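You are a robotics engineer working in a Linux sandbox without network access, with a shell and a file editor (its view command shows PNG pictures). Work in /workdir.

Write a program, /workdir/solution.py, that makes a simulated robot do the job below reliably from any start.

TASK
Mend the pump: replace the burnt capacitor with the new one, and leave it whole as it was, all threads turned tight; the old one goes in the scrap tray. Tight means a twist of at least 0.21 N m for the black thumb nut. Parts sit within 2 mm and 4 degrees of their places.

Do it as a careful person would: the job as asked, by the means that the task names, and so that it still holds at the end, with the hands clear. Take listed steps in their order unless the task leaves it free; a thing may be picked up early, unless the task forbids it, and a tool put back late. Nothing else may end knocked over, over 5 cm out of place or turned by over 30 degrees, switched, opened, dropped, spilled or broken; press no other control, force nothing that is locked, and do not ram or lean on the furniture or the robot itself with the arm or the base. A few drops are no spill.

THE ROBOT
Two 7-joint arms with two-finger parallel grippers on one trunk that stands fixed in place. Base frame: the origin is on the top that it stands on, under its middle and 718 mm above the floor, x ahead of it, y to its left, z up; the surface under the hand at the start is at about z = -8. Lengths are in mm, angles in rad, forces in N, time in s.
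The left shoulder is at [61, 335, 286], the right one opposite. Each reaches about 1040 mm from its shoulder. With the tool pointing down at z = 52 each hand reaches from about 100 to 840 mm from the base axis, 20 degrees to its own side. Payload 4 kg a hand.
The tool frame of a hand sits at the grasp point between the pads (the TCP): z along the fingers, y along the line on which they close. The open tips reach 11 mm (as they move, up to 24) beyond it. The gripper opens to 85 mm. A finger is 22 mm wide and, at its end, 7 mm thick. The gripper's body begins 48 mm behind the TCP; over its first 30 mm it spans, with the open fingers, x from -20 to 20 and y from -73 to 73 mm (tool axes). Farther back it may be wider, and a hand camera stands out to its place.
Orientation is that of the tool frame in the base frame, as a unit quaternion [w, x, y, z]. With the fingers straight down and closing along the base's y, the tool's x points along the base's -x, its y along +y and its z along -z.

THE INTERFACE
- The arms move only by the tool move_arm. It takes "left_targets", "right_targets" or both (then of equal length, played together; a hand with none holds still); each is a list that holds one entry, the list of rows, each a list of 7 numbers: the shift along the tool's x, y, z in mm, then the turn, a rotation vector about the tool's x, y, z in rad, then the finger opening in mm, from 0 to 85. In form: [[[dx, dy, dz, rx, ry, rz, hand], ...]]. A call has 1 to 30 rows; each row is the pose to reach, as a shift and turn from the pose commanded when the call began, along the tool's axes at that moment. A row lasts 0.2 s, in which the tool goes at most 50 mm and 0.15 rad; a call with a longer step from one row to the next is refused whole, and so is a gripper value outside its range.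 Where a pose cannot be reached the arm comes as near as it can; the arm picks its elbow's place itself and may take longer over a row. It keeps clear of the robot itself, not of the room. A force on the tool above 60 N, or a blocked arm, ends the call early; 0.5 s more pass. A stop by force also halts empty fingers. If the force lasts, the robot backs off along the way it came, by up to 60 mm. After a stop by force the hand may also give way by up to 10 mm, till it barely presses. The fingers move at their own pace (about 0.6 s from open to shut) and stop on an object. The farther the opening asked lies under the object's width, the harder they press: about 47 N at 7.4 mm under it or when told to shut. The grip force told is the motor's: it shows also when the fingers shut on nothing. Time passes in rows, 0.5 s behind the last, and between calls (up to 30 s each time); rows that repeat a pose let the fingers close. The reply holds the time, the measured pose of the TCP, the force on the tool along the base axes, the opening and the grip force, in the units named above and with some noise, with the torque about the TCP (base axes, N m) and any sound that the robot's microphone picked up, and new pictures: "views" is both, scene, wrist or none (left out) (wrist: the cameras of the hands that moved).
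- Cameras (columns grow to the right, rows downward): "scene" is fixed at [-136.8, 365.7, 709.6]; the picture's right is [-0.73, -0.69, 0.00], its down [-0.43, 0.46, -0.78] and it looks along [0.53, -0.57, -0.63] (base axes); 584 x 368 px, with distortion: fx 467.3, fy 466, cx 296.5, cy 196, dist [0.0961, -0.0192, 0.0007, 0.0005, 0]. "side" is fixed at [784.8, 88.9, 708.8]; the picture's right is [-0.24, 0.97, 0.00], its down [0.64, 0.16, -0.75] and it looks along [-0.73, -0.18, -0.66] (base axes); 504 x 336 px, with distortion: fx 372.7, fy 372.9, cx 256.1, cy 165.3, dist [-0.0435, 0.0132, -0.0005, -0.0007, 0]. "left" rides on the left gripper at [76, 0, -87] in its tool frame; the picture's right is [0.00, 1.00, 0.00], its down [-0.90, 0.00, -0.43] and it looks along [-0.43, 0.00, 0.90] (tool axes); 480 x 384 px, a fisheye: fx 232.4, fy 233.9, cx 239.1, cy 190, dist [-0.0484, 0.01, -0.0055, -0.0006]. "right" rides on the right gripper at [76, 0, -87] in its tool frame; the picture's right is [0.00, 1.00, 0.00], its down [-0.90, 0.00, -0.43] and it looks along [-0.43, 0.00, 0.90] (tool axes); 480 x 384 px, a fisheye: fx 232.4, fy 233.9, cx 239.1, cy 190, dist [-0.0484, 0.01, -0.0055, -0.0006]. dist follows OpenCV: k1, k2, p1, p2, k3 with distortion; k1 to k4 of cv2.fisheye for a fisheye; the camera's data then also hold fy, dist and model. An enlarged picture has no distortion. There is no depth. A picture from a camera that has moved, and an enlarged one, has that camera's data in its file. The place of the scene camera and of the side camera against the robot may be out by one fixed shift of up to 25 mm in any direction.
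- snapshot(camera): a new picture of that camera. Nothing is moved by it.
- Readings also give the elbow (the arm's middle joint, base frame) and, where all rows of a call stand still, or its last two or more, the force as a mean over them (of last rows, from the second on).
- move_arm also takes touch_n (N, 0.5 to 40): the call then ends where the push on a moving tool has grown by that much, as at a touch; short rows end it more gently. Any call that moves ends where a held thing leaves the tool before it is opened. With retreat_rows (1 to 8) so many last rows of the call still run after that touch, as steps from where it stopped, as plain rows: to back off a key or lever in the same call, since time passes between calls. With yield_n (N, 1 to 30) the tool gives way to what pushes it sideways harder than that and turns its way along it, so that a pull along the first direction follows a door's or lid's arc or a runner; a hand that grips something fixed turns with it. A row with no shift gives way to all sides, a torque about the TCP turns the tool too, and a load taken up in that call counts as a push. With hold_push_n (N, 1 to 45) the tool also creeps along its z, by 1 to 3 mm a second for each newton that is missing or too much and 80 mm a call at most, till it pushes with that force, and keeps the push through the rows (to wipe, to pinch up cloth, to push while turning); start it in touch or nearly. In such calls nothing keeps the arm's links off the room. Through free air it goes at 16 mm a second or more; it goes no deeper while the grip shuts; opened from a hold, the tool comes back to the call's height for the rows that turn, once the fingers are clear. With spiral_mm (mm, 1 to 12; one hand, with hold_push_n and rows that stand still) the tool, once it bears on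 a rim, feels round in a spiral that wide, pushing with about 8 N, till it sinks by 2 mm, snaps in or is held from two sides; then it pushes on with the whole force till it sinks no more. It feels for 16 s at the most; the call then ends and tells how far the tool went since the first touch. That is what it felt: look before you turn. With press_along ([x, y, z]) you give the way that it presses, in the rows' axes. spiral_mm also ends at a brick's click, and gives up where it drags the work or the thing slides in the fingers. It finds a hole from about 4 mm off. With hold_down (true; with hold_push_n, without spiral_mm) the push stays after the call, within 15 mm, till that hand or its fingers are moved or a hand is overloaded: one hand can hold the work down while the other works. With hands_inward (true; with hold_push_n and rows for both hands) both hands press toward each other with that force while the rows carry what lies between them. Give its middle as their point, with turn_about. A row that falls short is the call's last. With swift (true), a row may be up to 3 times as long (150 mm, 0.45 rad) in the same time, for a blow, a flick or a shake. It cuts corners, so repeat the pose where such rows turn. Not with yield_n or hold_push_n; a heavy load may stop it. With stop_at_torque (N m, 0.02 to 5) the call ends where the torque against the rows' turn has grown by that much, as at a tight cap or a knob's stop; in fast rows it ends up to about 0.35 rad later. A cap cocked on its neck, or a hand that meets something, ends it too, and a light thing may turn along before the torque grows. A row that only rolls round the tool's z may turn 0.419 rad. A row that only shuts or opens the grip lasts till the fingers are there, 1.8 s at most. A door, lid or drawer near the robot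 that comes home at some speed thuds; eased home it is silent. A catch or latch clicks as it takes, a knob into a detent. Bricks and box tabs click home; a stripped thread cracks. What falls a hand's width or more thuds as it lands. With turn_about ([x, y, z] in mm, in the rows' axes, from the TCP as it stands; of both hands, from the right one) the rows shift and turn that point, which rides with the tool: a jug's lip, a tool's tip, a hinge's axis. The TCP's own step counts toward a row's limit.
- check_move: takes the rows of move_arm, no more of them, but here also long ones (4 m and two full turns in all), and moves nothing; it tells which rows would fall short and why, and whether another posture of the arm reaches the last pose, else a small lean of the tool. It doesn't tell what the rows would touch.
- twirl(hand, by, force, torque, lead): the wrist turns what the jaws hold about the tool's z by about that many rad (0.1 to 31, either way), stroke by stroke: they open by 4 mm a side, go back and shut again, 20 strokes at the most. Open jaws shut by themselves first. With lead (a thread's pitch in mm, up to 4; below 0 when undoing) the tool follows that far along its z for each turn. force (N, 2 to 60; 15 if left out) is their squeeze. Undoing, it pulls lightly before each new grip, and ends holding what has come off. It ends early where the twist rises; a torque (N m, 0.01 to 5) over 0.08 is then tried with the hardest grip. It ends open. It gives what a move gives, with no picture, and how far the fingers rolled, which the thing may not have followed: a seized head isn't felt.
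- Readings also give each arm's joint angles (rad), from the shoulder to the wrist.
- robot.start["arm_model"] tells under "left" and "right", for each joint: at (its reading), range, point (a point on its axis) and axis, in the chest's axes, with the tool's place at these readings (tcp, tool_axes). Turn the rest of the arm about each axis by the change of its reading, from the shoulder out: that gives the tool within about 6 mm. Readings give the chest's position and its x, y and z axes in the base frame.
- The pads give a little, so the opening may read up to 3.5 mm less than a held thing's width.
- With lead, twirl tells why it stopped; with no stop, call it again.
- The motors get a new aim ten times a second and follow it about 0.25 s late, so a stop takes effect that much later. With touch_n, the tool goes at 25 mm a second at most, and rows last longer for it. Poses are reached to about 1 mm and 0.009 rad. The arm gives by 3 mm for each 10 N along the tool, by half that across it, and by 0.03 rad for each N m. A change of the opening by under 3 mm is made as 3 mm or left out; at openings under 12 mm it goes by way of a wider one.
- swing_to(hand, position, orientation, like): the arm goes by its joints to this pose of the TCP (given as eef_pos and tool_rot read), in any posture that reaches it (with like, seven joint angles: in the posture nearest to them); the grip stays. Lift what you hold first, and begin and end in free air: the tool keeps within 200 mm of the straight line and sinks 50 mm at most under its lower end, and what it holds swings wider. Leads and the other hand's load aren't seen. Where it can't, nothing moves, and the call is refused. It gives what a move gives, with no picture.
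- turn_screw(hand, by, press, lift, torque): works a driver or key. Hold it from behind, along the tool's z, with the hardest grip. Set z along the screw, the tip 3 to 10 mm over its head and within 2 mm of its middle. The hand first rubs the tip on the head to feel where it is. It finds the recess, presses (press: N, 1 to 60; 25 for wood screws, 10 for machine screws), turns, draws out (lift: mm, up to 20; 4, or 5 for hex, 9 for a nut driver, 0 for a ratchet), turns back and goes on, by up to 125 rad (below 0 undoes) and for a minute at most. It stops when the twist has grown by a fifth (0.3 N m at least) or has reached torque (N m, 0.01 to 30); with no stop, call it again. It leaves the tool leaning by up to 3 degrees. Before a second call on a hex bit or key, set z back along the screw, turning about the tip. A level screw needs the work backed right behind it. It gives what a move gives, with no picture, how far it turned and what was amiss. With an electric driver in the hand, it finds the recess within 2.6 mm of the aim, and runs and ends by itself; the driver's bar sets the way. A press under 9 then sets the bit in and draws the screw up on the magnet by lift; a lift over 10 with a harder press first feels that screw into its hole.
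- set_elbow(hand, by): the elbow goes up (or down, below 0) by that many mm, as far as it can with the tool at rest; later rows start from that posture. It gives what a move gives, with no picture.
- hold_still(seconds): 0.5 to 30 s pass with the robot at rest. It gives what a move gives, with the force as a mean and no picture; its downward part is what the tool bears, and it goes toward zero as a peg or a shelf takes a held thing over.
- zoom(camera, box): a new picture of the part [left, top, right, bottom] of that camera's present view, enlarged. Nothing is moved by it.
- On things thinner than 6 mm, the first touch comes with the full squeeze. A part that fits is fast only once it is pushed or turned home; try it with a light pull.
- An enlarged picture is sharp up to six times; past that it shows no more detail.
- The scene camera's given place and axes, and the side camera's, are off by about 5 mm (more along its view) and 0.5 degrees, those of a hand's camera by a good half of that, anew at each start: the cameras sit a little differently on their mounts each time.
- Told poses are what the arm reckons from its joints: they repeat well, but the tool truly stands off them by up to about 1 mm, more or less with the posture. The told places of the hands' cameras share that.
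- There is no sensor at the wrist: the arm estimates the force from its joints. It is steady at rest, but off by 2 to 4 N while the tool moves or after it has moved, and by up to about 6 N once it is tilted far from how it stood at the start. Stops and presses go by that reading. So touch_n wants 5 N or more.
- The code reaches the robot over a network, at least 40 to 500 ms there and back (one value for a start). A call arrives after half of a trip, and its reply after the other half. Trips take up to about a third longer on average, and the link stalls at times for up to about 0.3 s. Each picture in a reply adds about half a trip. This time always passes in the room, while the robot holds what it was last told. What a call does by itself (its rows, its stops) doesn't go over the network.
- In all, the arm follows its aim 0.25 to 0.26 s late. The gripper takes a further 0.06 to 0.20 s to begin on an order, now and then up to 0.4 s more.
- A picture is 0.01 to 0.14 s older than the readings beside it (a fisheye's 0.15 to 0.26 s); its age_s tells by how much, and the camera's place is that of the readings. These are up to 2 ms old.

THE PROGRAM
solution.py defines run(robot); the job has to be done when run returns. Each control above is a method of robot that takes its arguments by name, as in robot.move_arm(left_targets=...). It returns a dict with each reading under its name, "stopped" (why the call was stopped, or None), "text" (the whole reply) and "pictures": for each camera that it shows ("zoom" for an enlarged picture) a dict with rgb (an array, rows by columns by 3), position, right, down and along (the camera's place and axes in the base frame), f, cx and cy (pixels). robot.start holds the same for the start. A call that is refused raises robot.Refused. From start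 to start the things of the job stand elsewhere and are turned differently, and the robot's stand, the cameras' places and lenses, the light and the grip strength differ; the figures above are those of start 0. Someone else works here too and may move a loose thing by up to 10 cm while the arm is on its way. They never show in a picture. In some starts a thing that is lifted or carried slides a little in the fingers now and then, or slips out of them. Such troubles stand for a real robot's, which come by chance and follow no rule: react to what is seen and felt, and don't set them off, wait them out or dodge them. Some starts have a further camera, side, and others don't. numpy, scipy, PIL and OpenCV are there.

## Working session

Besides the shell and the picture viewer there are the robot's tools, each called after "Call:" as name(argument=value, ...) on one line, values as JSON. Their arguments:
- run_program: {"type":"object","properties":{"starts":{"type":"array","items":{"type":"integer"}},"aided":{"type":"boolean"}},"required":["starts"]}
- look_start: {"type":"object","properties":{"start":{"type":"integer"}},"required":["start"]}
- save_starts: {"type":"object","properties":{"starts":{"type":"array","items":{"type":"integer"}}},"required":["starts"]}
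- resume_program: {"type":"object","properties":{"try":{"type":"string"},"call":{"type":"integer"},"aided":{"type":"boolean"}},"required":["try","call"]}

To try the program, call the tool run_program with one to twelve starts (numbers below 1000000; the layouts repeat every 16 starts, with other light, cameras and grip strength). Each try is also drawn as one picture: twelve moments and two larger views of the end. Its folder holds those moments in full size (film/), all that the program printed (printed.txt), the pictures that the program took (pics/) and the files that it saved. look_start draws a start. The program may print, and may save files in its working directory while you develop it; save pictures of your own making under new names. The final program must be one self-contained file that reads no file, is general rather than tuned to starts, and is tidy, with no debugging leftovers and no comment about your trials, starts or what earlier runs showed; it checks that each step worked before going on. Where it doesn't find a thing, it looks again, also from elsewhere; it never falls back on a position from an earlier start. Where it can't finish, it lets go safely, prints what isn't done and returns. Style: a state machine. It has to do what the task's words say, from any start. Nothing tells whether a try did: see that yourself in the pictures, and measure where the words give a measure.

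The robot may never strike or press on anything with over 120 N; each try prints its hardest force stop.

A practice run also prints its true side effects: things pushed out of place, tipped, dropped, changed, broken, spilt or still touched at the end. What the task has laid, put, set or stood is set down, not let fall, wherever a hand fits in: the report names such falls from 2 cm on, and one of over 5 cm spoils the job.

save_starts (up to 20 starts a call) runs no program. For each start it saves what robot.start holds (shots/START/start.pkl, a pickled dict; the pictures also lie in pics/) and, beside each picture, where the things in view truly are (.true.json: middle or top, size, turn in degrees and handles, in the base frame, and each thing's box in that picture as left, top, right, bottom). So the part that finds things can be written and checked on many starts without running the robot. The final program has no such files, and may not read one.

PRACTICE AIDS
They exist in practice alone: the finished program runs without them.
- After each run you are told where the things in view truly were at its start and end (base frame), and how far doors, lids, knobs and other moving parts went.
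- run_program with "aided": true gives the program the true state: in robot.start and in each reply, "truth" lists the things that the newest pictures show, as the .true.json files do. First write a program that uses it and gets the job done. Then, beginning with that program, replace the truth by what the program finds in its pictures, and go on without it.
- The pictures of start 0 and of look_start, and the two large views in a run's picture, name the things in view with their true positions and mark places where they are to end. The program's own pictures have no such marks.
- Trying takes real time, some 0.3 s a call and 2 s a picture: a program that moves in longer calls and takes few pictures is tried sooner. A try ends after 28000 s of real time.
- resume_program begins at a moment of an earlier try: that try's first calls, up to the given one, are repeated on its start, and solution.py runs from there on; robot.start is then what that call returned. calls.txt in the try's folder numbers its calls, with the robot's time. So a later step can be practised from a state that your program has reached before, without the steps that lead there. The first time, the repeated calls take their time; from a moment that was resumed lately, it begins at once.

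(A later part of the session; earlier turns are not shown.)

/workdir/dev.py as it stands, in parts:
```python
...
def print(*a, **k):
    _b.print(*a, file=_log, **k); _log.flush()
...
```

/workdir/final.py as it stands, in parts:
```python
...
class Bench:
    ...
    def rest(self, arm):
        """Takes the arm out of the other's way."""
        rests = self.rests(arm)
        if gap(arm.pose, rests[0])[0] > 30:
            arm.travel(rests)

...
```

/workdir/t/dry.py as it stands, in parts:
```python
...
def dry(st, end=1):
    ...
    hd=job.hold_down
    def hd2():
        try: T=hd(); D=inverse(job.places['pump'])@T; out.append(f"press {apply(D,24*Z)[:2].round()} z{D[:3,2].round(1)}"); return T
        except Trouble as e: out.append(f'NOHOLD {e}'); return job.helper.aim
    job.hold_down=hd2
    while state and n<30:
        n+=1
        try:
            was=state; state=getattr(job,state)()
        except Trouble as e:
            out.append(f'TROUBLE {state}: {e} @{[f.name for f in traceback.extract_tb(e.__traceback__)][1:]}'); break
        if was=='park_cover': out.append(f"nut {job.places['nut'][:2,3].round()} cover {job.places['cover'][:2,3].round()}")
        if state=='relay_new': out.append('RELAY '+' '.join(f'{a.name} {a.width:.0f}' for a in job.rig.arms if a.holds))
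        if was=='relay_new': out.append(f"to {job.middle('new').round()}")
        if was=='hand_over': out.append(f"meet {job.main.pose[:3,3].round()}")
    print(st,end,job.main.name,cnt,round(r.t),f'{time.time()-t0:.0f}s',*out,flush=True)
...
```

Call:
run_program(starts=[328,329,330,331,332,333,334,335,336,337,338,340])

```text
start 328: the program ran to its end; ended at 946 s after 341 calls; force stops 0; side effects: none; picture: runs/058_start328/film.png
truly, at the start (base frame, mm): blue water pump middle [131.0, 16.0, 97.0], turned 87.0 degrees; grey terminal cover middle [130.0, 3.0, 155.0], turned 87.0 degrees; new capacitor middle [-9.0, -88.0, 14.0], turned -93.0 degrees; black thumb nut middle [132.0, 28.0, 196.0], turned -95.0 degrees; scrap tray top [15.0, 203.0, 2.0], turned 90.0 degrees
truly, at the end (base frame, mm): blue water pump middle [131.0, 16.0, 97.0], turned 86.0 degrees; grey terminal cover middle [130.0, 4.0, 154.0], turned 86.0 degrees; new capacitor middle [129.0, -15.0, 148.0], turned -94.0 degrees; black thumb nut middle [132.0, 28.0, 195.0], turned 131.0 degrees; burnt capacitor middle [15.0, 185.0, 17.0], turned -123.0 degrees; scrap tray top [16.0, 203.0, 2.0], turned 90.0 degrees
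truly, parts that move: red side cutters handle turns from 0 (shut) to 38 (open) degrees: -0 at the start, -0 to -0 on the way, -0 at the end

start 329: the program ran to its end; ended at 955 s after 364 calls; force stops 0; side effects: none; picture: runs/058_start329/film.png
truly, at the start (base frame, mm): blue water pump middle [192.0, -43.0, 88.0], turned -98.0 degrees; grey terminal cover middle [194.0, -31.0, 142.0], turned -98.0 degrees; new capacitor middle [289.0, 163.0, 12.0], turned 76.0 degrees; black thumb nut middle [191.0, -54.0, 180.0], turned -98.0 degrees; scrap tray top [254.0, -263.0, -1.0], turned -104.0 degrees; water pump leaflet middle [461.0, 10.0, 120.0], turned -77.0 degrees; scrap tray middle [254.0, -263.0, 9.0], turned -104.0 degrees; spares block middle [229.0, 174.0, 5.0], turned -91.0 degrees
truly, at the end (base frame, mm): blue water pump middle [192.0, -43.0, 88.0], turned -98.0 degrees; grey terminal cover middle [194.0, -31.0, 142.0], turned -98.0 degrees; new capacitor middle [197.0, -14.0, 135.0], turned 82.0 degrees; black thumb nut middle [191.0, -54.0, 180.0], turned 2.0 degrees; burnt capacitor middle [255.0, -267.0, 14.0], turned 166.0 degrees; scrap tray top [254.0, -263.0, -1.0], turned -104.0 degrees
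truly, parts that move: red side cutters handle turns from 0 (shut) to 38 (open) degrees: 0 at the start, 0 to 0 on the way, 0 at the end; orange side cutters handle turns from 0 (shut) to 38 (open) degrees: -0 at the start, -0 to -0 on the way, -0 at the end

start 330: the program ran to its end; ended at 1032 s after 378 calls; force stops 0; side effects: none; picture: runs/058_start330/film.png
truly, at the start (base frame, mm): blue water pump middle [259.0, 14.0, 91.0], turned -108.0 degrees; grey terminal cover middle [263.0, 26.0, 145.0], turned -108.0 degrees; new capacitor middle [290.0, 211.0, 13.0], turned -10.0 degrees; black thumb nut middle [256.0, 4.0, 184.0], turned -108.0 degrees; scrap tray top [260.0, -241.0, 3.0], turned -85.0 degrees; water pump leaflet middle [471.0, -9.0, 126.0], turned -91.0 degrees; spares block middle [239.0, 208.0, 9.0], turned -98.0 degrees; scrap tray middle [260.0, -241.0, 12.0], turned -85.0 degrees
truly, at the end (base frame, mm): blue water pump middle [260.0, 14.0, 91.0], turned -108.0 degrees; grey terminal cover middle [264.0, 25.0, 145.0], turned -108.0 degrees; new capacitor middle [269.0, 42.0, 140.0], turned -109.0 degrees; black thumb nut middle [257.0, 4.0, 184.0], turned 4.0 degrees; burnt capacitor middle [260.0, -242.0, 17.0], turned -26.0 degrees; scrap tray top [260.0, -241.0, 3.0], turned -85.0 degrees
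truly, parts that move: red side cutters handle turns from 0 (shut) to 38 (open) degrees: -0 at the start, -0 to -0 on the way, -0 at the end

start 331: the program ran to its end; ended at 1041 s after 387 calls; force stops 0; side effects: none; picture: runs/058_start331/film.png
truly, at the start (base frame, mm): blue water pump middle [194.0, -153.0, 94.0], turned -13.0 degrees; grey terminal cover middle [181.0, -150.0, 149.0], turned -13.0 degrees; new capacitor middle [303.0, 78.0, 13.0], turned -19.0 degrees; black thumb nut middle [204.0, -156.0, 188.0], turned -13.0 degrees; scrap tray top [314.0, -347.0, 2.0], turned -62.0 degrees; water pump leaflet middle [483.0, -113.0, 126.0], turned -77.0 degrees; scrap tray middle [314.0, -347.0, 10.0], turned -62.0 degrees
truly, at the end (base frame, mm): blue water pump middle [194.0, -154.0, 94.0], turned -13.0 degrees; grey terminal cover middle [182.0, -151.0, 149.0], turned -13.0 degrees; new capacitor middle [165.0, -147.0, 142.0], turned -12.0 degrees; black thumb nut middle [205.0, -156.0, 188.0], turned 168.0 degrees; burnt capacitor middle [313.0, -345.0, 17.0], turned 57.0 degrees; scrap tray top [314.0, -347.0, 2.0], turned -62.0 degrees
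truly, parts that move: red side cutters handle turns from 0 (shut) to 38 (open) degrees: -0 at the start, -0 to -0 on the way, -0 at the end; orange side cutters handle turns from 0 (shut) to 38 (open) degrees: 0 at the start, 0 to 0 on the way, 0 at the end

start 332: the program ran to its end; ended at 855 s after 337 calls; force stops 0; side effects: none; picture: runs/058_start332/film.png
truly, at the start (base frame, mm): blue water pump middle [205.0, -75.0, 94.0], turned -90.0 degrees; grey terminal cover middle [205.0, -63.0, 149.0], turned -90.0 degrees; new capacitor middle [155.0, 151.0, 17.0], turned 155.0 degrees; black thumb nut middle [205.0, -86.0, 190.0], turned 106.0 degrees; scrap tray top [298.0, -288.0, 3.0], turned -52.0 degrees; water pump leaflet middle [469.0, -48.0, 131.0], turned -77.0 degrees; scrap tray middle [298.0, -288.0, 12.0], turned -52.0 degrees; spares block middle [202.0, 101.0, 10.0], turned -79.0 degrees; work cloth middle [568.0, 200.0, 0.0], its own corners [[202.0, 521.0, 1.0], [439.0, -259.0, 0.0], [890.0, -88.0, 0.0], [709.0, 626.0, 1.0]], 100% lying open
truly, at the end (base frame, mm): blue water pump middle [206.0, -76.0, 94.0], turned -90.0 degrees; grey terminal cover middle [205.0, -63.0, 149.0], turned -90.0 degrees; new capacitor middle [206.0, -46.0, 142.0], turned -89.0 degrees; black thumb nut middle [205.0, -86.0, 188.0], turned 89.0 degrees; burnt capacitor middle [300.0, -287.0, 18.0], turned -113.0 degrees; scrap tray top [298.0, -288.0, 3.0], turned -52.0 degrees
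truly, parts that move: red side cutters handle turns from 0 (shut) to 38 (open) degrees: -0 at the start, -0 to -0 on the way, -0 at the end; orange side cutters handle turns from 0 (shut) to 38 (open) degrees: 0 at the start, 0 to 0 on the way, 0 at the end

start 333: the program ran to its end; ended at 1097 s after 379 calls; force stops 0; side effects: none; picture: runs/058_start333/film.png
truly, at the start (base frame, mm): blue water pump middle [234.0, 30.0, 95.0], turned -110.0 degrees; grey terminal cover middle [239.0, 42.0, 150.0], turned -110.0 degrees; new capacitor middle [207.0, 297.0, 13.0], turned 86.0 degrees; black thumb nut middle [231.0, 20.0, 190.0], turned -110.0 degrees; scrap tray top [288.0, -216.0, 3.0], turned -97.0 degrees; water pump leaflet middle [476.0, 34.0, 125.0], turned -84.0 degrees; scrap tray middle [288.0, -216.0, 12.0], turned -97.0 degrees; spares block middle [202.0, 224.0, 9.0], turned -97.0 degrees
truly, at the end (base frame, mm): blue water pump middle [234.0, 29.0, 95.0], turned -110.0 degrees; grey terminal cover middle [239.0, 41.0, 150.0], turned -109.0 degrees; new capacitor middle [245.0, 58.0, 143.0], turned 70.0 degrees; black thumb nut middle [231.0, 19.0, 190.0], turned -84.0 degrees; burnt capacitor middle [305.0, -219.0, 17.0], turned 151.0 degrees; scrap tray top [289.0, -215.0, 3.0], turned -97.0 degrees
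truly, parts that move: red side cutters handle turns from 0 (shut) to 38 (open) degrees: -0 at the start, -0 to -0 on the way, -0 at the end

start 334: the program ran to its end; ended at 1092 s after 392 calls; force stops 0; side effects: none; picture: runs/058_start334/film.png
truly, at the start (base frame, mm): blue water pump middle [225.0, -174.0, 94.0], turned -74.0 degrees; grey terminal cover middle [221.0, -161.0, 150.0], turned -74.0 degrees; new capacitor middle [340.0, 173.0, 12.0], turned 49.0 degrees; black thumb nut middle [228.0, -184.0, 190.0], turned -74.0 degrees; scrap tray top [226.0, -419.0, 1.0], turned -73.0 degrees; water pump leaflet middle [456.0, -208.0, 130.0], turned -95.0 degrees; scrap tray middle [226.0, -419.0, 11.0], turned -73.0 degrees
truly, at the end (base frame, mm): blue water pump middle [225.0, -174.0, 94.0], turned -74.0 degrees; grey terminal cover middle [221.0, -162.0, 150.0], turned -74.0 degrees; new capacitor middle [216.0, -145.0, 143.0], turned -74.0 degrees; black thumb nut middle [228.0, -185.0, 190.0], turned 47.0 degrees; burnt capacitor middle [224.0, -422.0, 16.0], turned 135.0 degrees; scrap tray top [226.0, -419.0, 1.0], turned -73.0 degrees
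truly, parts that move: red side cutters handle turns from 0 (shut) to 38 (open) degrees: -0 at the start, -0 to -0 on the way, -0 at the end; orange side cutters handle turns from 0 (shut) to 38 (open) degrees: 0 at the start, 0 to 0 on the way, 0 at the end

start 335: the program ran to its end; ended at 1000 s after 386 calls; force stops 0; side effects: none; picture: runs/058_start335/film.png
truly, at the start (base frame, mm): blue water pump middle [264.0, -66.0, 90.0], turned -79.0 degrees; grey terminal cover middle [261.0, -54.0, 143.0], turned -79.0 degrees; new capacitor middle [244.0, 141.0, 13.0], turned -99.0 degrees; black thumb nut middle [266.0, -76.0, 182.0], turned 168.0 degrees; scrap tray top [282.0, -257.0, 3.0], turned -73.0 degrees; water pump leaflet middle [462.0, -7.0, 123.0], turned -78.0 degrees; scrap tray middle [282.0, -257.0, 12.0], turned -73.0 degrees
truly, at the end (base frame, mm): blue water pump middle [264.0, -66.0, 90.0], turned -80.0 degrees; grey terminal cover middle [261.0, -54.0, 143.0], turned -80.0 degrees; new capacitor middle [258.0, -38.0, 137.0], turned -80.0 degrees; black thumb nut middle [266.0, -76.0, 181.0], turned 72.0 degrees; burnt capacitor middle [281.0, -253.0, 17.0], turned -163.0 degrees; scrap tray top [282.0, -257.0, 3.0], turned -73.0 degrees
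truly, parts that move: red side cutters handle turns from 0 (shut) to 38 (open) degrees: -0 at the start, -0 to -0 on the way, -0 at the end; orange side cutters handle turns from 0 (shut) to 38 (open) degrees: -0 at the start, -0 to -0 on the way, -0 at the end
park_nut: the nut slipped out of the right hand
take_cover: the right hand met something on its way in
take_cover: the cover slipped out of the right hand

start 336: the program ran to its end; ended at 1090 s after 437 calls; force stops 0; side effects: none; picture: runs/058_start336/film.png
truly, at the start (base frame, mm): blue water pump middle [286.0, -41.0, 83.0], turned -76.0 degrees; grey terminal cover middle [283.0, -29.0, 136.0], turned -76.0 degrees; new capacitor middle [275.0, 95.0, 6.0], turned -91.0 degrees; black thumb nut middle [288.0, -51.0, 176.0], turned -62.0 degrees; scrap tray top [355.0, -207.0, -4.0], turned -81.0 degrees; water pump leaflet middle [505.0, -13.0, 118.0], turned -79.0 degrees; scrap tray middle [355.0, -207.0, 5.0], turned -81.0 degrees; spares block middle [243.0, 149.0, 2.0], turned -90.0 degrees
truly, at the end (base frame, mm): blue water pump middle [288.0, -40.0, 83.0], turned -82.0 degrees; grey terminal cover middle [286.0, -28.0, 136.0], turned -82.0 degrees; new capacitor middle [283.0, -11.0, 131.0], turned -82.0 degrees; black thumb nut middle [289.0, -50.0, 174.0], turned 45.0 degrees; burnt capacitor middle [353.0, -202.0, 10.0], turned -171.0 degrees; scrap tray top [355.0, -207.0, -4.0], turned -81.0 degrees
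truly, parts that move: red side cutters handle turns from 0 (shut) to 38 (open) degrees: -0 at the start, -0 to -0 on the way, -0 at the end; orange side cutters handle turns from 0 (shut) to 38 (open) degrees: 0 at the start, 0 to 0 on the way, 0 at the end
plug_in: the new capacitor has rolled in the fingers

start 337: the program did not end by itself; ended at 610 s after 226 calls; force stops 0; side effects: pump capacitor is still touched; picture: runs/058_start337/film.png
truly, at the start (base frame, mm): blue water pump middle [223.0, 41.0, 86.0], turned -84.0 degrees; grey terminal cover middle [222.0, 53.0, 138.0], turned -84.0 degrees; new capacitor middle [220.0, 168.0, 9.0], turned -69.0 degrees; black thumb nut middle [224.0, 31.0, 177.0], turned -61.0 degrees; scrap tray top [247.0, -156.0, -1.0], turned -52.0 degrees; water pump leaflet middle [461.0, 74.0, 121.0], turned -81.0 degrees; spares block middle [206.0, 248.0, 5.0], turned -54.0 degrees; scrap tray middle [247.0, -156.0, 7.0], turned -52.0 degrees; work cloth middle [578.0, 315.0, -4.0], its own corners [[237.0, 662.0, -3.0], [416.0, -134.0, -5.0], [878.0, 4.0, -5.0], [751.0, 729.0, -4.0]], 100% lying open; ball bearing middle [687.0, 407.0, 57.0], turned -81.0 degrees
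truly, at the end (base frame, mm): blue water pump middle [224.0, 40.0, 86.0], turned -84.0 degrees; grey terminal cover middle [345.0, -90.0, 25.0], turned -90.0 degrees; new capacitor middle [219.0, 71.0, 203.0], turned -79.0 degrees; black thumb nut middle [45.0, 149.0, 3.0], turned 90.0 degrees; burnt capacitor middle [246.0, -155.0, 13.0], turned 38.0 degrees; scrap tray top [247.0, -156.0, -1.0], turned -52.0 degrees; water pump leaflet middle [461.0, 74.0, 121.0], turned -81.0 degrees; spares block middle [206.0, 248.0, 5.0], turned -54.0 degrees; scrap tray middle [247.0, -156.0, 7.0], turned -52.0 degrees
truly, parts that move: red side cutters handle turns from 0 (shut) to 38 (open) degrees: -0 at the start, -0 to -0 on the way, -0 at the end; orange side cutters handle turns from 0 (shut) to 38 (open) degrees: 0 at the start, 0 to 0 on the way, 0 at the end
plug_in: the new capacitor has rolled in the fingers

start 338: the program ran to its end; ended at 962 s after 355 calls; force stops 0; side effects: none; picture: runs/058_start338/film.png
truly, at the start (base frame, mm): blue water pump middle [292.0, -14.0, 90.0], turned -86.0 degrees; grey terminal cover middle [291.0, -2.0, 144.0], turned -86.0 degrees; new capacitor middle [265.0, 233.0, 11.0], turned 117.0 degrees; black thumb nut middle [292.0, -24.0, 183.0], turned 109.0 degrees; scrap tray top [191.0, -277.0, 1.0], turned -100.0 degrees; water pump leaflet middle [467.0, -90.0, 125.0], turned -103.0 degrees; spares block middle [317.0, 175.0, 7.0], turned -77.0 degrees; work cloth middle [665.0, 90.0, -2.0], its own corners [[477.0, 538.0, -1.0], [348.0, -267.0, -2.0], [828.0, -310.0, -2.0], [979.0, 411.0, -1.0]], 100% lying open; scrap tray middle [191.0, -277.0, 11.0], turned -100.0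 degrees
truly, at the end (base frame, mm): blue water pump middle [292.0, -14.0, 90.0], turned -86.0 degrees; grey terminal cover middle [291.0, -2.0, 144.0], turned -86.0 degrees; new capacitor middle [290.0, 15.0, 138.0], turned 94.0 degrees; black thumb nut middle [292.0, -25.0, 183.0], turned -14.0 degrees; burnt capacitor middle [192.0, -279.0, 16.0], turned 139.0 degrees; scrap tray top [191.0, -277.0, 1.0], turned -100.0 degrees
truly, parts that move: red side cutters handle turns from 0 (shut) to 38 (open) degrees: -0 at the start, -0 to -0 on the way, -0 at the end; orange side cutters handle turns from 0 (shut) to 38 (open) degrees: 0 at the start, 0 to 0 on the way, 0 at the end

start 340: the program ran to its end; ended at 1033 s after 377 calls; force stops 0; side effects: none; picture: runs/058_start340/film.png
truly, at the start (base frame, mm): blue water pump middle [204.0, 372.0, 95.0], turned 72.0 degrees; grey terminal cover middle [199.0, 359.0, 156.0], turned 72.0 degrees; new capacitor middle [16.0, 66.0, 6.0], turned 69.0 degrees; black thumb nut middle [207.0, 384.0, 200.0], turned 72.0 degrees; scrap tray top [118.0, 634.0, -6.0], turned 63.0 degrees
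truly, at the end (base frame, mm): blue water pump middle [204.0, 372.0, 95.0], turned 72.0 degrees; grey terminal cover middle [200.0, 359.0, 156.0], turned 72.0 degrees; new capacitor middle [194.0, 341.0, 150.0], turned 72.0 degrees; black thumb nut middle [207.0, 384.0, 200.0], turned -39.0 degrees; burnt capacitor middle [120.0, 639.0, 10.0], turned 153.0 degrees; scrap tray top [118.0, 634.0, -6.0], turned 63.0 degrees
truly, parts that move: red side cutters handle turns from 0 (shut) to 38 (open) degrees: -0 at the start, -0 to -0 on the way, -0 at the end
```

```bash
cd /workdir; md5sum solution.py; D=runs/058_start337; ls -la --time-style=full-iso $D; cat $D/printed.txt; tail -32 $D/calls.txt; ls -la --time-style=full-iso $D/pics | tail -12; for d in runs/058_*; do echo $d $(stat -c %y $d/calls.txt) $(stat -c %y $d/solution.py); done
```

```text
8cb41b7ec23549524884a2ddcc69a9d3  solution.py
total 1740
drwxr-xr-x   4 agent agent    4096 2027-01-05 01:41:29.526299757 +0000 .
drwxr-xr-x 290 agent agent   12288 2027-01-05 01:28:43.450271757 +0000 ..
-rw-r--r--   1 agent agent    4378 1970-01-01 00:00:00.000000000 +0000 calls.txt
drwxr-xr-x   2 agent agent    4096 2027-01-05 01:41:29.502299756 +0000 film
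-rw-r--r--   1 agent agent 1628425 1970-01-01 00:00:00.000000000 +0000 film.png
drwxr-xr-x   2 agent agent    4096 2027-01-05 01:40:49.807106879 +0000 pics
-rw-r--r--   1 agent agent      53 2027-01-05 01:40:45.986298165 +0000 printed.txt
-rw-r--r--   1 agent agent  114101 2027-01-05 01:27:29.692993319 +0000 solution.py
plug_in: the new capacitor has rolled in the fingers
195 532.5 s zoom
196 536.9 s zoom
197 541.6 s swing_to
198 544.0 s move_arm
199 546.8 s move_arm
200 546.8 s zoom
201 554.0 s move_arm
202 556.4 s move_arm
203 557.5 s move_arm
204 557.5 s zoom
205 558.9 s move_arm
206 559.8 s move_arm
207 561.6 s move_arm
208 562.8 s move_arm
209 563.9 s move_arm
210 564.9 s move_arm
211 565.9 s move_arm
212 568.7 s move_arm
213 568.8 s zoom
214 571.2 s move_arm
215 571.3 s zoom
216 571.3 s zoom
217 589.3 s move_arm
218 591.5 s move_arm
219 594.3 s swing_to
220 597.3 s move_arm
221 600.2 s move_arm
222 603.4 s move_arm
223 603.5 s zoom
224 605.5 s move_arm
225 605.5 s zoom
226 609.5 s zoom
-rw-r--r-- 1 agent agent    193 1970-01-01 00:00:00.000000000 +0000 253_zoom.json
-rw-r--r-- 1 agent agent 282958 1970-01-01 00:00:00.000000000 +0000 253_zoom.png
-rw-r--r-- 1 agent agent    193 1970-01-01 00:00:00.000000000 +0000 256_zoom.json
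-rw-r--r-- 1 agent agent 287448 1970-01-01 00:00:00.000000000 +0000 256_zoom.png
-rw-r--r-- 1 agent agent    197 1970-01-01 00:00:00.000000000 +0000 257_zoom.json
-rw-r--r-- 1 agent agent 328694 1970-01-01 00:00:00.000000000 +0000 257_zoom.png
-rw-r--r-- 1 agent agent    195 1970-01-01 00:00:00.000000000 +0000 265_zoom.json
-rw-r--r-- 1 agent agent 311328 1970-01-01 00:00:00.000000000 +0000 265_zoom.png
-rw-r--r-- 1 agent agent    197 1970-01-01 00:00:00.000000000 +0000 267_zoom.json
-rw-r--r-- 1 agent agent 310360 1970-01-01 00:00:00.000000000 +0000 267_zoom.png
-rw-r--r-- 1 agent agent    197 1970-01-01 00:00:00.000000000 +0000 268_zoom.json
-rw-r--r-- 1 agent agent 310790 1970-01-01 00:00:00.000000000 +0000 268_zoom.png
runs/058_start328 1970-01-01 00:00:00.000000000 +0000 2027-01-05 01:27:32.821140793 +0000
runs/058_start329 1970-01-01 00:00:00.000000000 +0000 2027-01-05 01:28:02.123873716 +0000
runs/058_start330 1970-01-01 00:00:00.000000000 +0000 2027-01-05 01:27:43.498282046 +0000
runs/058_start331 1970-01-01 00:00:00.000000000 +0000 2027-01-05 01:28:05.959247957 +0000
runs/058_start332 1970-01-01 00:00:00.000000000 +0000 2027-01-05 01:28:43.460896042 +0000
runs/058_start333 1970-01-01 00:00:00.000000000 +0000 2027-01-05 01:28:36.008224166 +0000
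runs/058_start334 1970-01-01 00:00:00.000000000 +0000 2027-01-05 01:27:30.241395596 +0000
runs/058_start335 1970-01-01 00:00:00.000000000 +0000 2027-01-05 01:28:43.044864327 +0000
runs/058_start336 1970-01-01 00:00:00.000000000 +0000 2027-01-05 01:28:11.552567824 +0000
runs/058_start337 1970-01-01 00:00:00.000000000 +0000 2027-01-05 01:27:29.692993319 +0000
runs/058_start338 1970-01-01 00:00:00.000000000 +0000 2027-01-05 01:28:06.489848886 +0000
runs/058_start340 1970-01-01 00:00:00.000000000 +0000 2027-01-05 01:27:51.663254100 +0000
```

View /workdir/runs/058_start337/film.png

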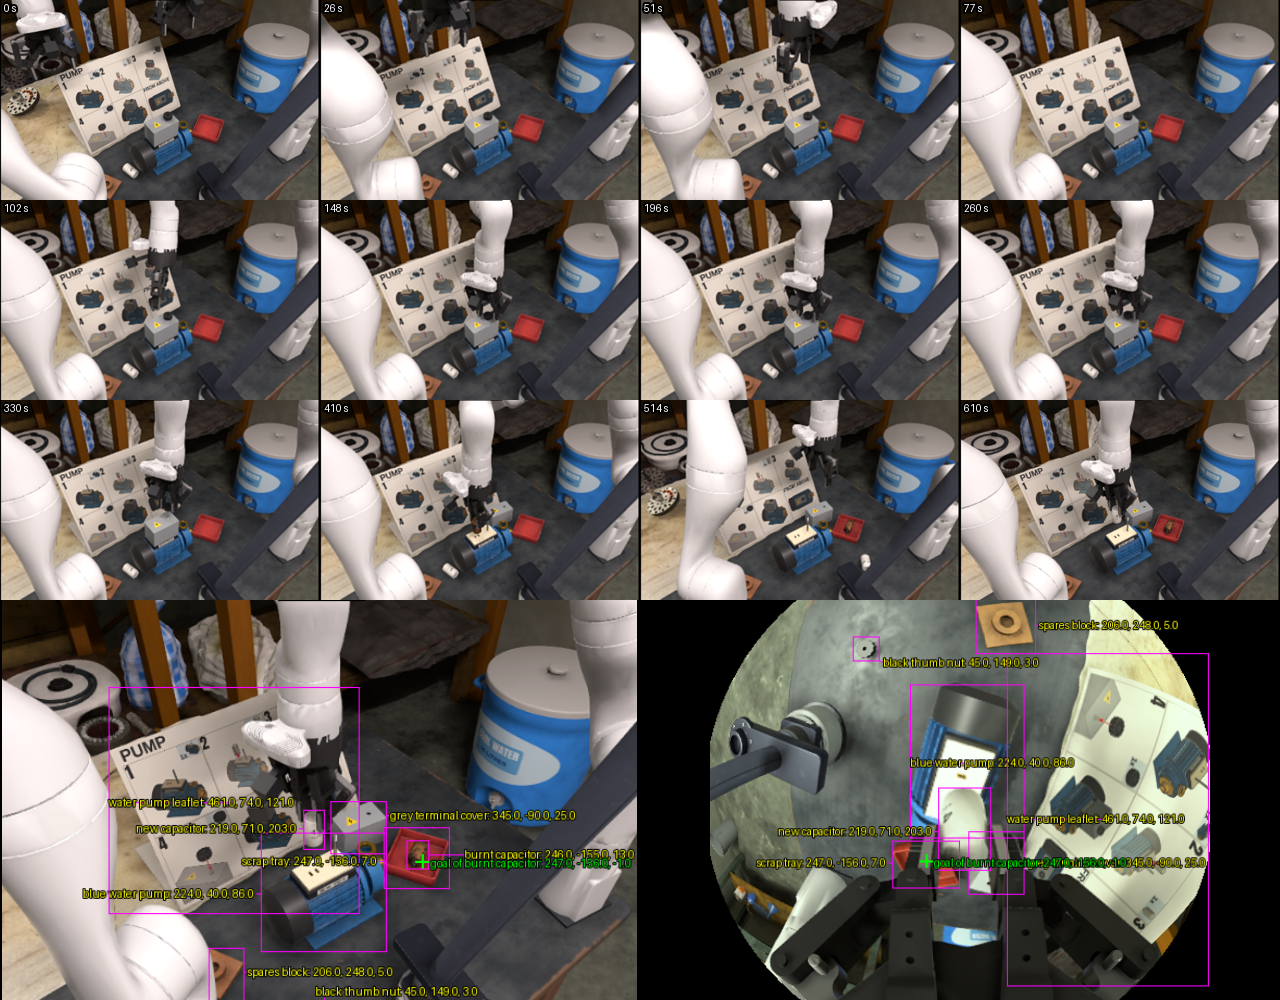

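```bash
cd /workdir && cat src/30_motion.py; grep -n "while \|itertools.count\|itertools.cycle" solution.py
```

```text
# ---------------------------------------------------------------- moving

class Rig:
    """The robot with its latest readings, its two arms and what is known to stand in their way."""

    def __init__(self, robot):
        self.robot, self.readings = robot, dict(robot.start)
        self.table = 0.0
        self.solids, self.heard = {}, []
        self.whim, self.dice = 0.0, np.random.default_rng(0)      # after a failure, choices vary and margins shrink
        chest = pose(robot.start["chest position"], np.array(robot.start["chest axes"]).T)
        self.arms = [Arm(self, name, Chain(robot.start["arm_model"][name], chest)) for name in HANDS]
        self.arms[0].other, self.arms[1].other = self.arms[1], self.arms[0]
        self.footprints = [point[:2] for foot in (0 * X, *(arm.chain.shoulder for arm in self.arms))
                           for point in foot + ring(50, n=8)]

    def call(self, control, **arguments):
        try:
            reply = getattr(self.robot, control)(**arguments)
        except self.robot.Refused as refusal:
            raise Trouble(f"{control} was refused: {refusal}") from None
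        self.readings.update(reply)
        self.heard += [text for text in reply["text"].splitlines() if text.startswith("heard")]
        return reply

    def has_heard(self, sound):
        return any(sound in text for text in self.heard)

    def trunk_distance(self, points):
        """From each point to the robot's mast or the nearer of the columns that bear its shoulders."""
        columns = [np.linalg.norm((points - arm.chain.shoulder)[:, :2], axis=1) - 70 for arm in self.arms]
        return np.min([solid.distance(points) for solid in MAST] + columns, axis=0)

    def distance(self, points, ignore=()):
        """From each point to the nearest thing on the table."""
        return np.min([np.full(np.shape(points)[:-1], 1e3)]
                      + [solid.distance(points) for name, solids in self.solids.items() if name not in ignore
                         for solid in solids], axis=0)

    def inland(self, points):
        """How far the points lie within the ring of things that are known to stand on the table."""
        hull = cv2.convexHull(np.float32(self.footprints))
        return np.array([cv2.pointPolygonTest(hull, (float(p[0]), float(p[1])), True) for p in points])

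    def brink(self, points):
        """The cost of handling things at these points, from where they might roll off the table."""
        return np.interp(self.inland(points), (-400, 50, 130), (140, 5, 0))


class Arm:
    def __init__(self, rig, name, chain):
        self.rig, self.name, self.chain, self.other = rig, name, chain, None
        self.side = 1 if name == "left" else -1
        self.opening = min(85.0, self.width)
        self.holds, self.grasp, self.held_width, self.load = None, None, 0.0, ()
        self.aim, self.berth = self.pose, np.array([380, 560 * self.side, 420])
        self.resting = chain.solve(downward(self.berth, 0))[0][0]
        self.eye = Eye(self, rig.readings["pictures"][name])

    def reading(self, what):
        return np.array(self.rig.readings[f"{self.name}_{what}"], float)

    @property
    def pose(self):
        return pose(self.reading("eef_pos"), Rotation.from_quat(np.roll(self.reading("tool_rot"), -1)).as_matrix())

    @property
    def joints(self):
        return self.reading("joint angles")

    @property
    def width(self):
        return float(self.reading("grip_width"))

    @property
    def squeezes(self):
        return self.reading("finger_force") > 5 and self.width > 8

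    @property
    def posture(self):
        """The elbow-up posture for the present pose."""
        q, room = self.chain.solve(self.pose)
        q[0, 6] = self.joints[6] + wrap(q[0, 6] - self.joints[6])
        return q[0] if room[0] > -1 else self.joints

    def slack(self, q):
        """How far the joints may stray from each of these postures: the nearer the arm is to the mast, the less."""
        centres, radii, n = self.chain.balls(q, 0)
        return np.clip((MAST[-1].distance(centres[:, n:]) - radii[n:]).min(1) / 250, 0.15, 0.6)

    @property
    def wound(self):
        """Left to itself, the elbow swings out and down as the hand moves and rolls."""
        return np.abs(self.joints - self.posture).max() > self.slack(self.joints)[0]

    @contextlib.contextmanager
    def supposed_at(self, T, opening):
        """For planning ahead: meanwhile the arm counts as standing there."""
        readings = self.rig.readings
        self.rig.readings = {**readings, f"{self.name}_joint angles": self.chain.solve(T)[0][0],
                             f"{self.name}_eef_pos": T[:3, 3], f"{self.name}_tool_rot": quaternion(T),
                             f"{self.name}_grip_width": opening}
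        try:
            yield
        finally:
            self.rig.readings = readings

    def emptied(self):
        """For planning ahead: the arm without its load."""
        arm = copy.copy(self)
        arm.load = ()
        return arm

    def balls(self, resting=False):
        centres, radii, _ = self.chain.balls(self.resting if resting else self.joints, self.width, self.load)
        return centres[0], radii

    def gaps(self, q, opening, ignore=(), other=True):
        """For each posture, the least distance to the table and its things, and that to the rest of the robot.

        The robot's own parts count a little nearer than they are. With other=False the other arm is taken
        to be at rest."""
        centres, radii, n = self.chain.balls(q, opening, self.load)
        hand, links, link_radii = centres[:, :n], centres[:, :n + 14], radii[:n + 14]
        sway, margins = np.r_[np.zeros(n), np.linspace(0, 60, 6)], np.r_[np.full(n, 5), np.full(14, 12)]
        above = hand[..., 2] - radii[:n] - self.rig.table
        things = [self.rig.distance(centres[:, :n + 6], ignore) - radii[:n + 6] - sway,
                  np.where((above > -1) & (radii[:n] < 16), 1e3, above) if "table" in ignore else above]
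        robot = [ball_gaps(links, link_radii, *self.other.balls(not other)) - 10,
                 ball_gaps(hand, radii[:n], centres[:, n + 9:], radii[n + 9:]) - 12]
        robot += [solid.distance(links) - link_radii - margins for solid in MAST]
        return np.hstack(things).min(1), np.hstack(robot).min(1)

    def clearance(self, *arguments):
        return np.minimum(*self.gaps(*arguments))

    def rate(self, poses, opening, ignore=(), back=60.0, other=False):
        """How good each tool pose is, by the joints' room and the clearance there and that far back; -inf if unfit."""
        poses = np.reshape(poses, (-1, 4, 4))
        q, room = self.chain.solve(poses)
        rating, fit = np.full(len(poses), -np.inf), np.flatnonzero(room > 0.03)
        if len(fit):
            q_back, room_back = self.chain.solve(poses[fit] @ shift(z=-back), q[fit])
            room = np.minimum(room[fit], room_back)
            free = np.minimum(*(self.clearance(p, opening, ignore, other) for p in (q[fit], q_back)))
            free += min(4.0, 0.4 * self.rig.whim)
            rating[fit] = np.where((room > 0.03) & (free > 0), 0, -np.inf) + 10 * np.log(np.clip(room / 0.5, 0.01, 1))
            rating[fit] += 8 * np.log(np.clip((free + 2) / 27, 0.01, 1)) - 0.5 * np.abs(q[fit, 6] - self.joints[6])
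            rating[fit] -= 6 * np.clip(np.abs(q[fit, 0]) - 1.2, 0, None)
        return rating

    def ranked(self, poses, opening, costs=0.0, ignore=(), back=60.0, other=False):
        """The fit ones of the tool poses, the best first."""
        rating = self.rate(poses, opening, ignore, back, other) - costs
        rating += self.rig.whim * self.rig.dice.random(len(rating))
        if not np.any(rating > -np.inf):
            raise Barred(f"the {self.name} hand finds no room there")
        return np.reshape(poses, (-1, 4, 4))[[i for i in np.argsort(-rating) if rating[i] > -np.inf]]

    def act(self, control, **arguments):
        """One of the robot's own manoeuvres."""
        reply = self.rig.call(control, hand=self.name, **arguments)
        self.aim = self.pose
        if control == "twirl":
            self.opening = min(85.0, self.width)
        return reply

    def play(self, poses, opening=None, **options):
        """Runs through the poses, and tells why the robot stopped, if it did."""
        if opening is not None:
            self.opening = float(np.clip(opening, 0, 85))
        for first in range(0, len(poses), 30):
            part = poses[first:first + 30]
            moves = [inverse(self.aim) @ T for T in part]
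            rows = [[*map(float, D[:3, 3]), *map(float, turn_vector(D[:3, :3])), self.opening] for D in moves]
            reply = self.rig.call("move_arm", **{f"{self.name}_targets": [rows]}, **options)
            stop = reply["stopped"] or ("out of reach" if "out of reach" in reply["text"] else None)
            adrift = gap(self.pose, part[-1])[0] > 3 + np.linalg.norm(self.reading("wrist_force"))
            self.aim = self.pose if stop or adrift or "hold_push_n" in options else part[-1]
            if self.holds and self.width < self.held_width - 3:
                raise Trouble(f"the {self.holds} slipped out of the {self.name} hand")
            if stop:
                return stop
        return None

    def go(self, T, opening=None, step=40.0, within=None):
        """Straight to the pose; with within (mm), corrected until it reads that near."""
        stop = self.play(line(self.aim, T, step), opening)
        for _ in range(2 if within else 0):
            distance, angle = gap(self.pose, T)
            if stop or distance + 30 * angle < within + 0.1:
                break
            stop = self.play([self.aim @ inverse(self.pose) @ T] * 2)
        if stop:
            raise Trouble(f"the {self.name} arm stopped short: {stop}")

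    def advance(self, distance, step=40.0):
        self.go(self.aim @ shift(z=distance), step=step)

    def rise(self, distance, step=40.0):
        self.go(shift(z=distance) @ self.aim, step=step)

    def grip(self, opening):
        self.play([self.aim], opening)

    def feel(self, T, step=1.2, force=7.0):
        """Slowly toward the pose; tells whether the tool met something on the way."""
        stop = self.play(line(self.aim, T @ inverse(self.pose) @ self.aim, step), touch_n=force)
        if stop and "as was asked" not in stop:
            raise Trouble(f"the {self.name} arm stopped short: {stop}")
        return bool(stop)

    def meets(self, T, force=10.0):
        """Feels its way to the pose more briskly. The force reading jumps at times, so a touch has to come twice."""
        return self.feel(T, 5, force) and self.feel(T, 5, force)

    def tug(self):
        """Tells by a light pull whether the load sits fast."""
        before, height = self.aim, self.pose[2, 3]
        self.go(shift(z=4.5) @ before, step=1.0)
        fast = self.pose[2, 3] < height + 1
        self.go(before, step=2)
        return fast

    def peck(self, T, start, end):
        """Feels down from one height over the tool pose to the other, and tells where the tool then stands."""
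        self.go(shift(z=start) @ T, step=15, within=0.4)
        self.feel(shift(z=end) @ T, 1.0, 12)
        return self.pose[:3, 3]

    def seat(self, T, rim, sunk, doubt):
        """Pecks round the tool pose T, at which the load is home, until the load sinks to that height over it.

        Where it misses, it stands at the height of the rim; doubt is how far off T may be to the side.
        Where it sinks part of the way, the search begins anew."""
        grid = np.mgrid[-4:4.1:0.25, -4:4.1:0.25].transpose(1, 2, 0)
        chance, height = np.exp(-(grid ** 2).sum(-1) / (2 * doubt ** 2)), rim
        for _ in range(10):
            spot, before = shift(*grid.reshape(-1, 2)[ndimage.gaussian_filter(chance, 2.4).argmax()]) @ T, height
            *miss, height = self.peck(spot, before + 3, sunk - 10) - T[:3, 3]
            if height < sunk:
                return
            if height < before - 4:
                chance = np.exp(-((grid - miss) ** 2).sum(-1) / (2 * doubt ** 2))
            chance *= 1 - 0.8 * np.exp(-(np.linalg.norm(grid - miss, axis=-1) / 0.9) ** 4)
            self.rise(height + 5 - self.aim[2, 3] + T[2, 3])
            if height > rim + 5:
                break
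        raise Trouble(f"the {self.holds} does not go in")

    def press(self, height, force, sound):
        """Pushes straight down with up to that force, until the sound comes or the tool is at that height.

        The arm gives to the side as well, so the aim is put right as the force grows."""
        start = self.pose
        for _ in range(16):
            missing, sunk = force - self.reading("wrist_force")[2], start[2, 3] - self.pose[2, 3]
            if missing < 2 or self.pose[2, 3] < height or self.rig.has_heard(sound):
                break
            deeper = shift(z=-sunk - min(5.0, 0.45 * missing)) @ start
            if self.play(line(self.aim, deeper @ inverse(self.pose) @ self.aim, 1.5)):
                break
        self.go(self.pose, step=5)

    def wring(self, twist):
        """Rolls the hand on in small steps, by 0.3 to 0.8 rad, until it meets that twist; gives the twist at the end.

        Single readings are far off, so what counts is their mean over the last 0.3 rad."""
        twists = []
        while len(twists) < 15 or (len(twists) < 40 and np.mean(twists[-15:]) < twist):
            self.go(self.aim @ spin(0.02 * Z))
            twists.append(-self.reading("moment") @ self.aim[:3, 2])
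        return np.mean(twists[-15:])

    def lift_elbow(self, ignore=()):
        """The hand sways as the elbow swings; the nearer the arm has come to the robot, the less room that needs."""
        wanted, T = self.posture, self.aim
        if not self.wound or abs(wanted[6]) > 3.0:
            return
        things, robot = self.gaps(np.linspace(self.joints, wanted, 12), self.width, ignore)
        if things.min() > min(np.clip(robot[0], 4, 15), things[0] - 3) and robot.min() > min(0, robot[0] - 10):
            with contextlib.suppress(Trouble):
                self.act("swing_to", position=T[:3, 3].tolist(), orientation=quaternion(T), like=wanted.tolist())
                self.aim = T

    def waypoints(self, here, goal):
        """The two postures, those above and behind them, and some high over the middle of the table; for a load
        also some along the straight way, at the height of either end."""
        seeds = np.linspace(here, goal, 7)
        between = self.chain.forward(seeds)[0]
        ends = between[[0, -1]]
        near = [shift(z=max(25, height + self.rig.table - T[2, 3])) @ T
                for height in (150, 220, 300, 380) for T in ends]
        wanted = list(zip([*near, *ends @ shift(z=-90)], itertools.cycle((here, goal))))
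        for place, T, seed in list(zip(np.linspace(*ends[:, :2, 3], 7), between, seeds))[1:-1] if self.holds else ():
            wanted += [(pose((*place, height), T[:3, :3]), seed) for height in ends[:, 2, 3]]
        q, room = self.chain.solve(*zip(*wanted))
        hubs = self.chain.solve([downward((x, y * self.side, 420), 0)
                                 for x in (190, 330, 450) for y in (-150, 100, 400)])[0]
        hubs[:, 6] = (here[6] + goal[6]) / 2
        stops = np.vstack([q[room > -0.5], hubs])
        low, high = self.chain.range.T
        return np.vstack([here, goal, stops[np.all((stops > low) & (stops < high), axis=1)]])

    def route(self, goal, opening, ignore=()):
        """Postures from here to the goal posture that keep clear of everything, or None.

        A load is carried low and away from the table's edges."""
        stops = self.waypoints(self.posture, goal)
        ends, end_gaps = self.chain.forward(stops[:2])[0], self.clearance(stops[:2], opening, ignore)

        @functools.cache
        def leg(a, b):
            path = np.linspace(stops[a], stops[b], 2 + int(np.abs(stops[b] - stops[a]).max() / 0.02))[1:]
            places = self.chain.forward(path)[0][:, :3, 3]
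            wanted = np.minimum(20, np.min([g - 3 + 0.12 * np.linalg.norm(places - T[:3, 3], axis=1)
                                            for g, T in zip(end_gaps, ends)], axis=0))
            return path if np.all(self.clearance(path, opening, ignore) >= wanted) else None

        lengths = np.linalg.norm(stops[:, None] - stops, axis=-1) + 0.05
        if self.holds:
            marks = self.chain.forward(np.linspace(stops[:, None], stops, 5).reshape(-1, 7))[0][:, :3, 3]
            perils = np.maximum(marks[:, 2] - self.rig.table - 40, 20) * (self.rig.brink(marks) + 15)
            lengths *= perils.reshape(5, len(stops), -1).mean(0)
        while True:
            following, order = dijkstra(lengths, indices=1, return_predecessors=True)[1], [0]
            if following[0] < 0:
                return None
            while order[-1] != 1:
                order.append(following[order[-1]])
            blocked = next((pair for pair in zip(order, order[1:]) if leg(*pair) is None), None)
            if blocked is None:
                return np.vstack([leg(*pair) for pair in zip(order, order[1:])])
            lengths[blocked] = lengths[blocked[::-1]] = np.inf

    def way(self, goals, opening, ignore=()):
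        """The first of the goal poses that has a free way, and the postures along it."""
        goals, barred = np.reshape(goals, (-1, 4, 4)), []
        for T, goal, room in zip(goals, *self.chain.solve(goals)):
            novel = len(barred) < 12 and all(np.abs(goal - q)[:6].max() > 0.1 * len(barred) for q in barred)
            if room > 0 and novel and self.gaps(goal, opening)[1] > -8:
                path = self.route(goal, opening, ignore)
                if path is not None:
                    return T, path
                barred.append(goal)
        raise Barred(f"the {self.name} arm has no free way")

    def travel(self, goals, opening=None, within=None, ignore=()):
        """Round the obstacles, with the elbow up, to the first of the goal poses that has a free way; gives it."""
        T, path = self.way(goals, (self.width, opening or self.width), ignore)
        poses, along = [self.aim], list(self.chain.forward(path)[0][:-1]) + [T]
        for now, ahead in zip(along, along[1:]):
            distance, angle = gap(poses[-1], ahead)
            if distance > (22 if self.holds else 44) or angle > 0.135:
                poses.append(now)
        poses = np.array(poses[1:] + [T])
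        stray = np.cumsum(0.042 / self.slack(self.chain.solve(poses)[0]))
        self.lift_elbow(ignore)
        for leg in np.split(poses, np.searchsorted(stray, np.linspace(0, stray[-1], 2 + int(stray[-1]))[1:-1])):
            stop = self.play(leg, opening)
            if stop:
                raise Trouble(f"the {self.name} arm stopped on its way: {stop}")
            self.lift_elbow(ignore)
        if within:
            self.go(T, within=within)
        return T


def ball_gaps(centres, radii, others, other_radii):
    """For each ball of each posture, the gap to the nearest of the other balls."""
    square = ((centres ** 2).sum(-1)[..., None] + (others ** 2).sum(-1)[..., None, :]
              - 2 * centres @ np.swapaxes(others, -1, -2))
    return (np.sqrt(np.maximum(square, 0)) - other_radii).min(-1) - radii
4:old capacitor while the other holds the pump down, and lays it in the scrap tray. The other hand passes it the new
355:        """For planning ahead: meanwhile the arm counts as standing there."""
527:        while len(twists) < 15 or (len(twists) < 40 and np.mean(twists[-15:]) < twist):
551:        wanted = list(zip([*near, *ends @ shift(z=-90)], itertools.cycle((here, goal))))
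582:        while True:
586:            while order[-1] != 1:
1165:    while weights.any() and len(found) < 8:
1701:HOLD_DOWN = 35.0                            # N on the board while the old capacitor is pulled
1716:        for steps in itertools.count():
```

```bash
cd /workdir && cat > t/mem.py <<'EOF'
import sys,re,resource,tracemalloc
src=open('/workdir/t/dry.py').read()
src=src.replace("was=state; state=getattr(job,state)()","""was=state; tracemalloc.reset_peak(); t1=time.process_time()
            if state=='plug_in' and not hasattr(job,'again'):
                job.again=1; job.rest(job.helper); was=state='check_blades'
            state=getattr(job,state)(); print(f'{was} {tracemalloc.get_traced_memory()[1]/1e6:.0f}MB {time.process_time()-t1:.1f}s',end='; ')""")
tracemalloc.start()
exec(src)
print('maxrss MB',resource.getrusage(0).ru_maxrss//1024)
EOF
export OMP_NUM_THREADS=1; python3 t/mem.py 1
```

```text
measure 141MB 7.2s; unscrew 54MB 0.2s; park_nut 112MB 1.2s; take_cover 58MB 0.6s; park_cover 247MB 1.7s; pull_old 158MB 5.2s; scrap_old 65MB 1.0s; check_tray 71MB 1.0s; pick_new 72MB 2.8s; relay_new 515MB 4.5s; pick_new 71MB 2.8s; hand_over 262MB 2.5s; check_blades 54MB 0.3s; check_blades 1343MB 8.0s; plug_in 60MB 0.8s; press_home 50MB 0.1s; take_cover 55MB 0.6s; fit_cover 57MB 0.5s; take_nut 55MB 0.4s; start_nut 56MB 0.7s; 1 1 right {'l': 8, 'r': 8} 385 42s nut [ 44. 151.] cover [ 344. -111.] press [14.  6.] z[-0.  -0.7 -0.7] RELAY right 55 to [  93. -124.    3.] meet [410. -43. 198.] TROUBLE tighten: the nut is not tight yet @['tighten']
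maxrss MB 1430
```

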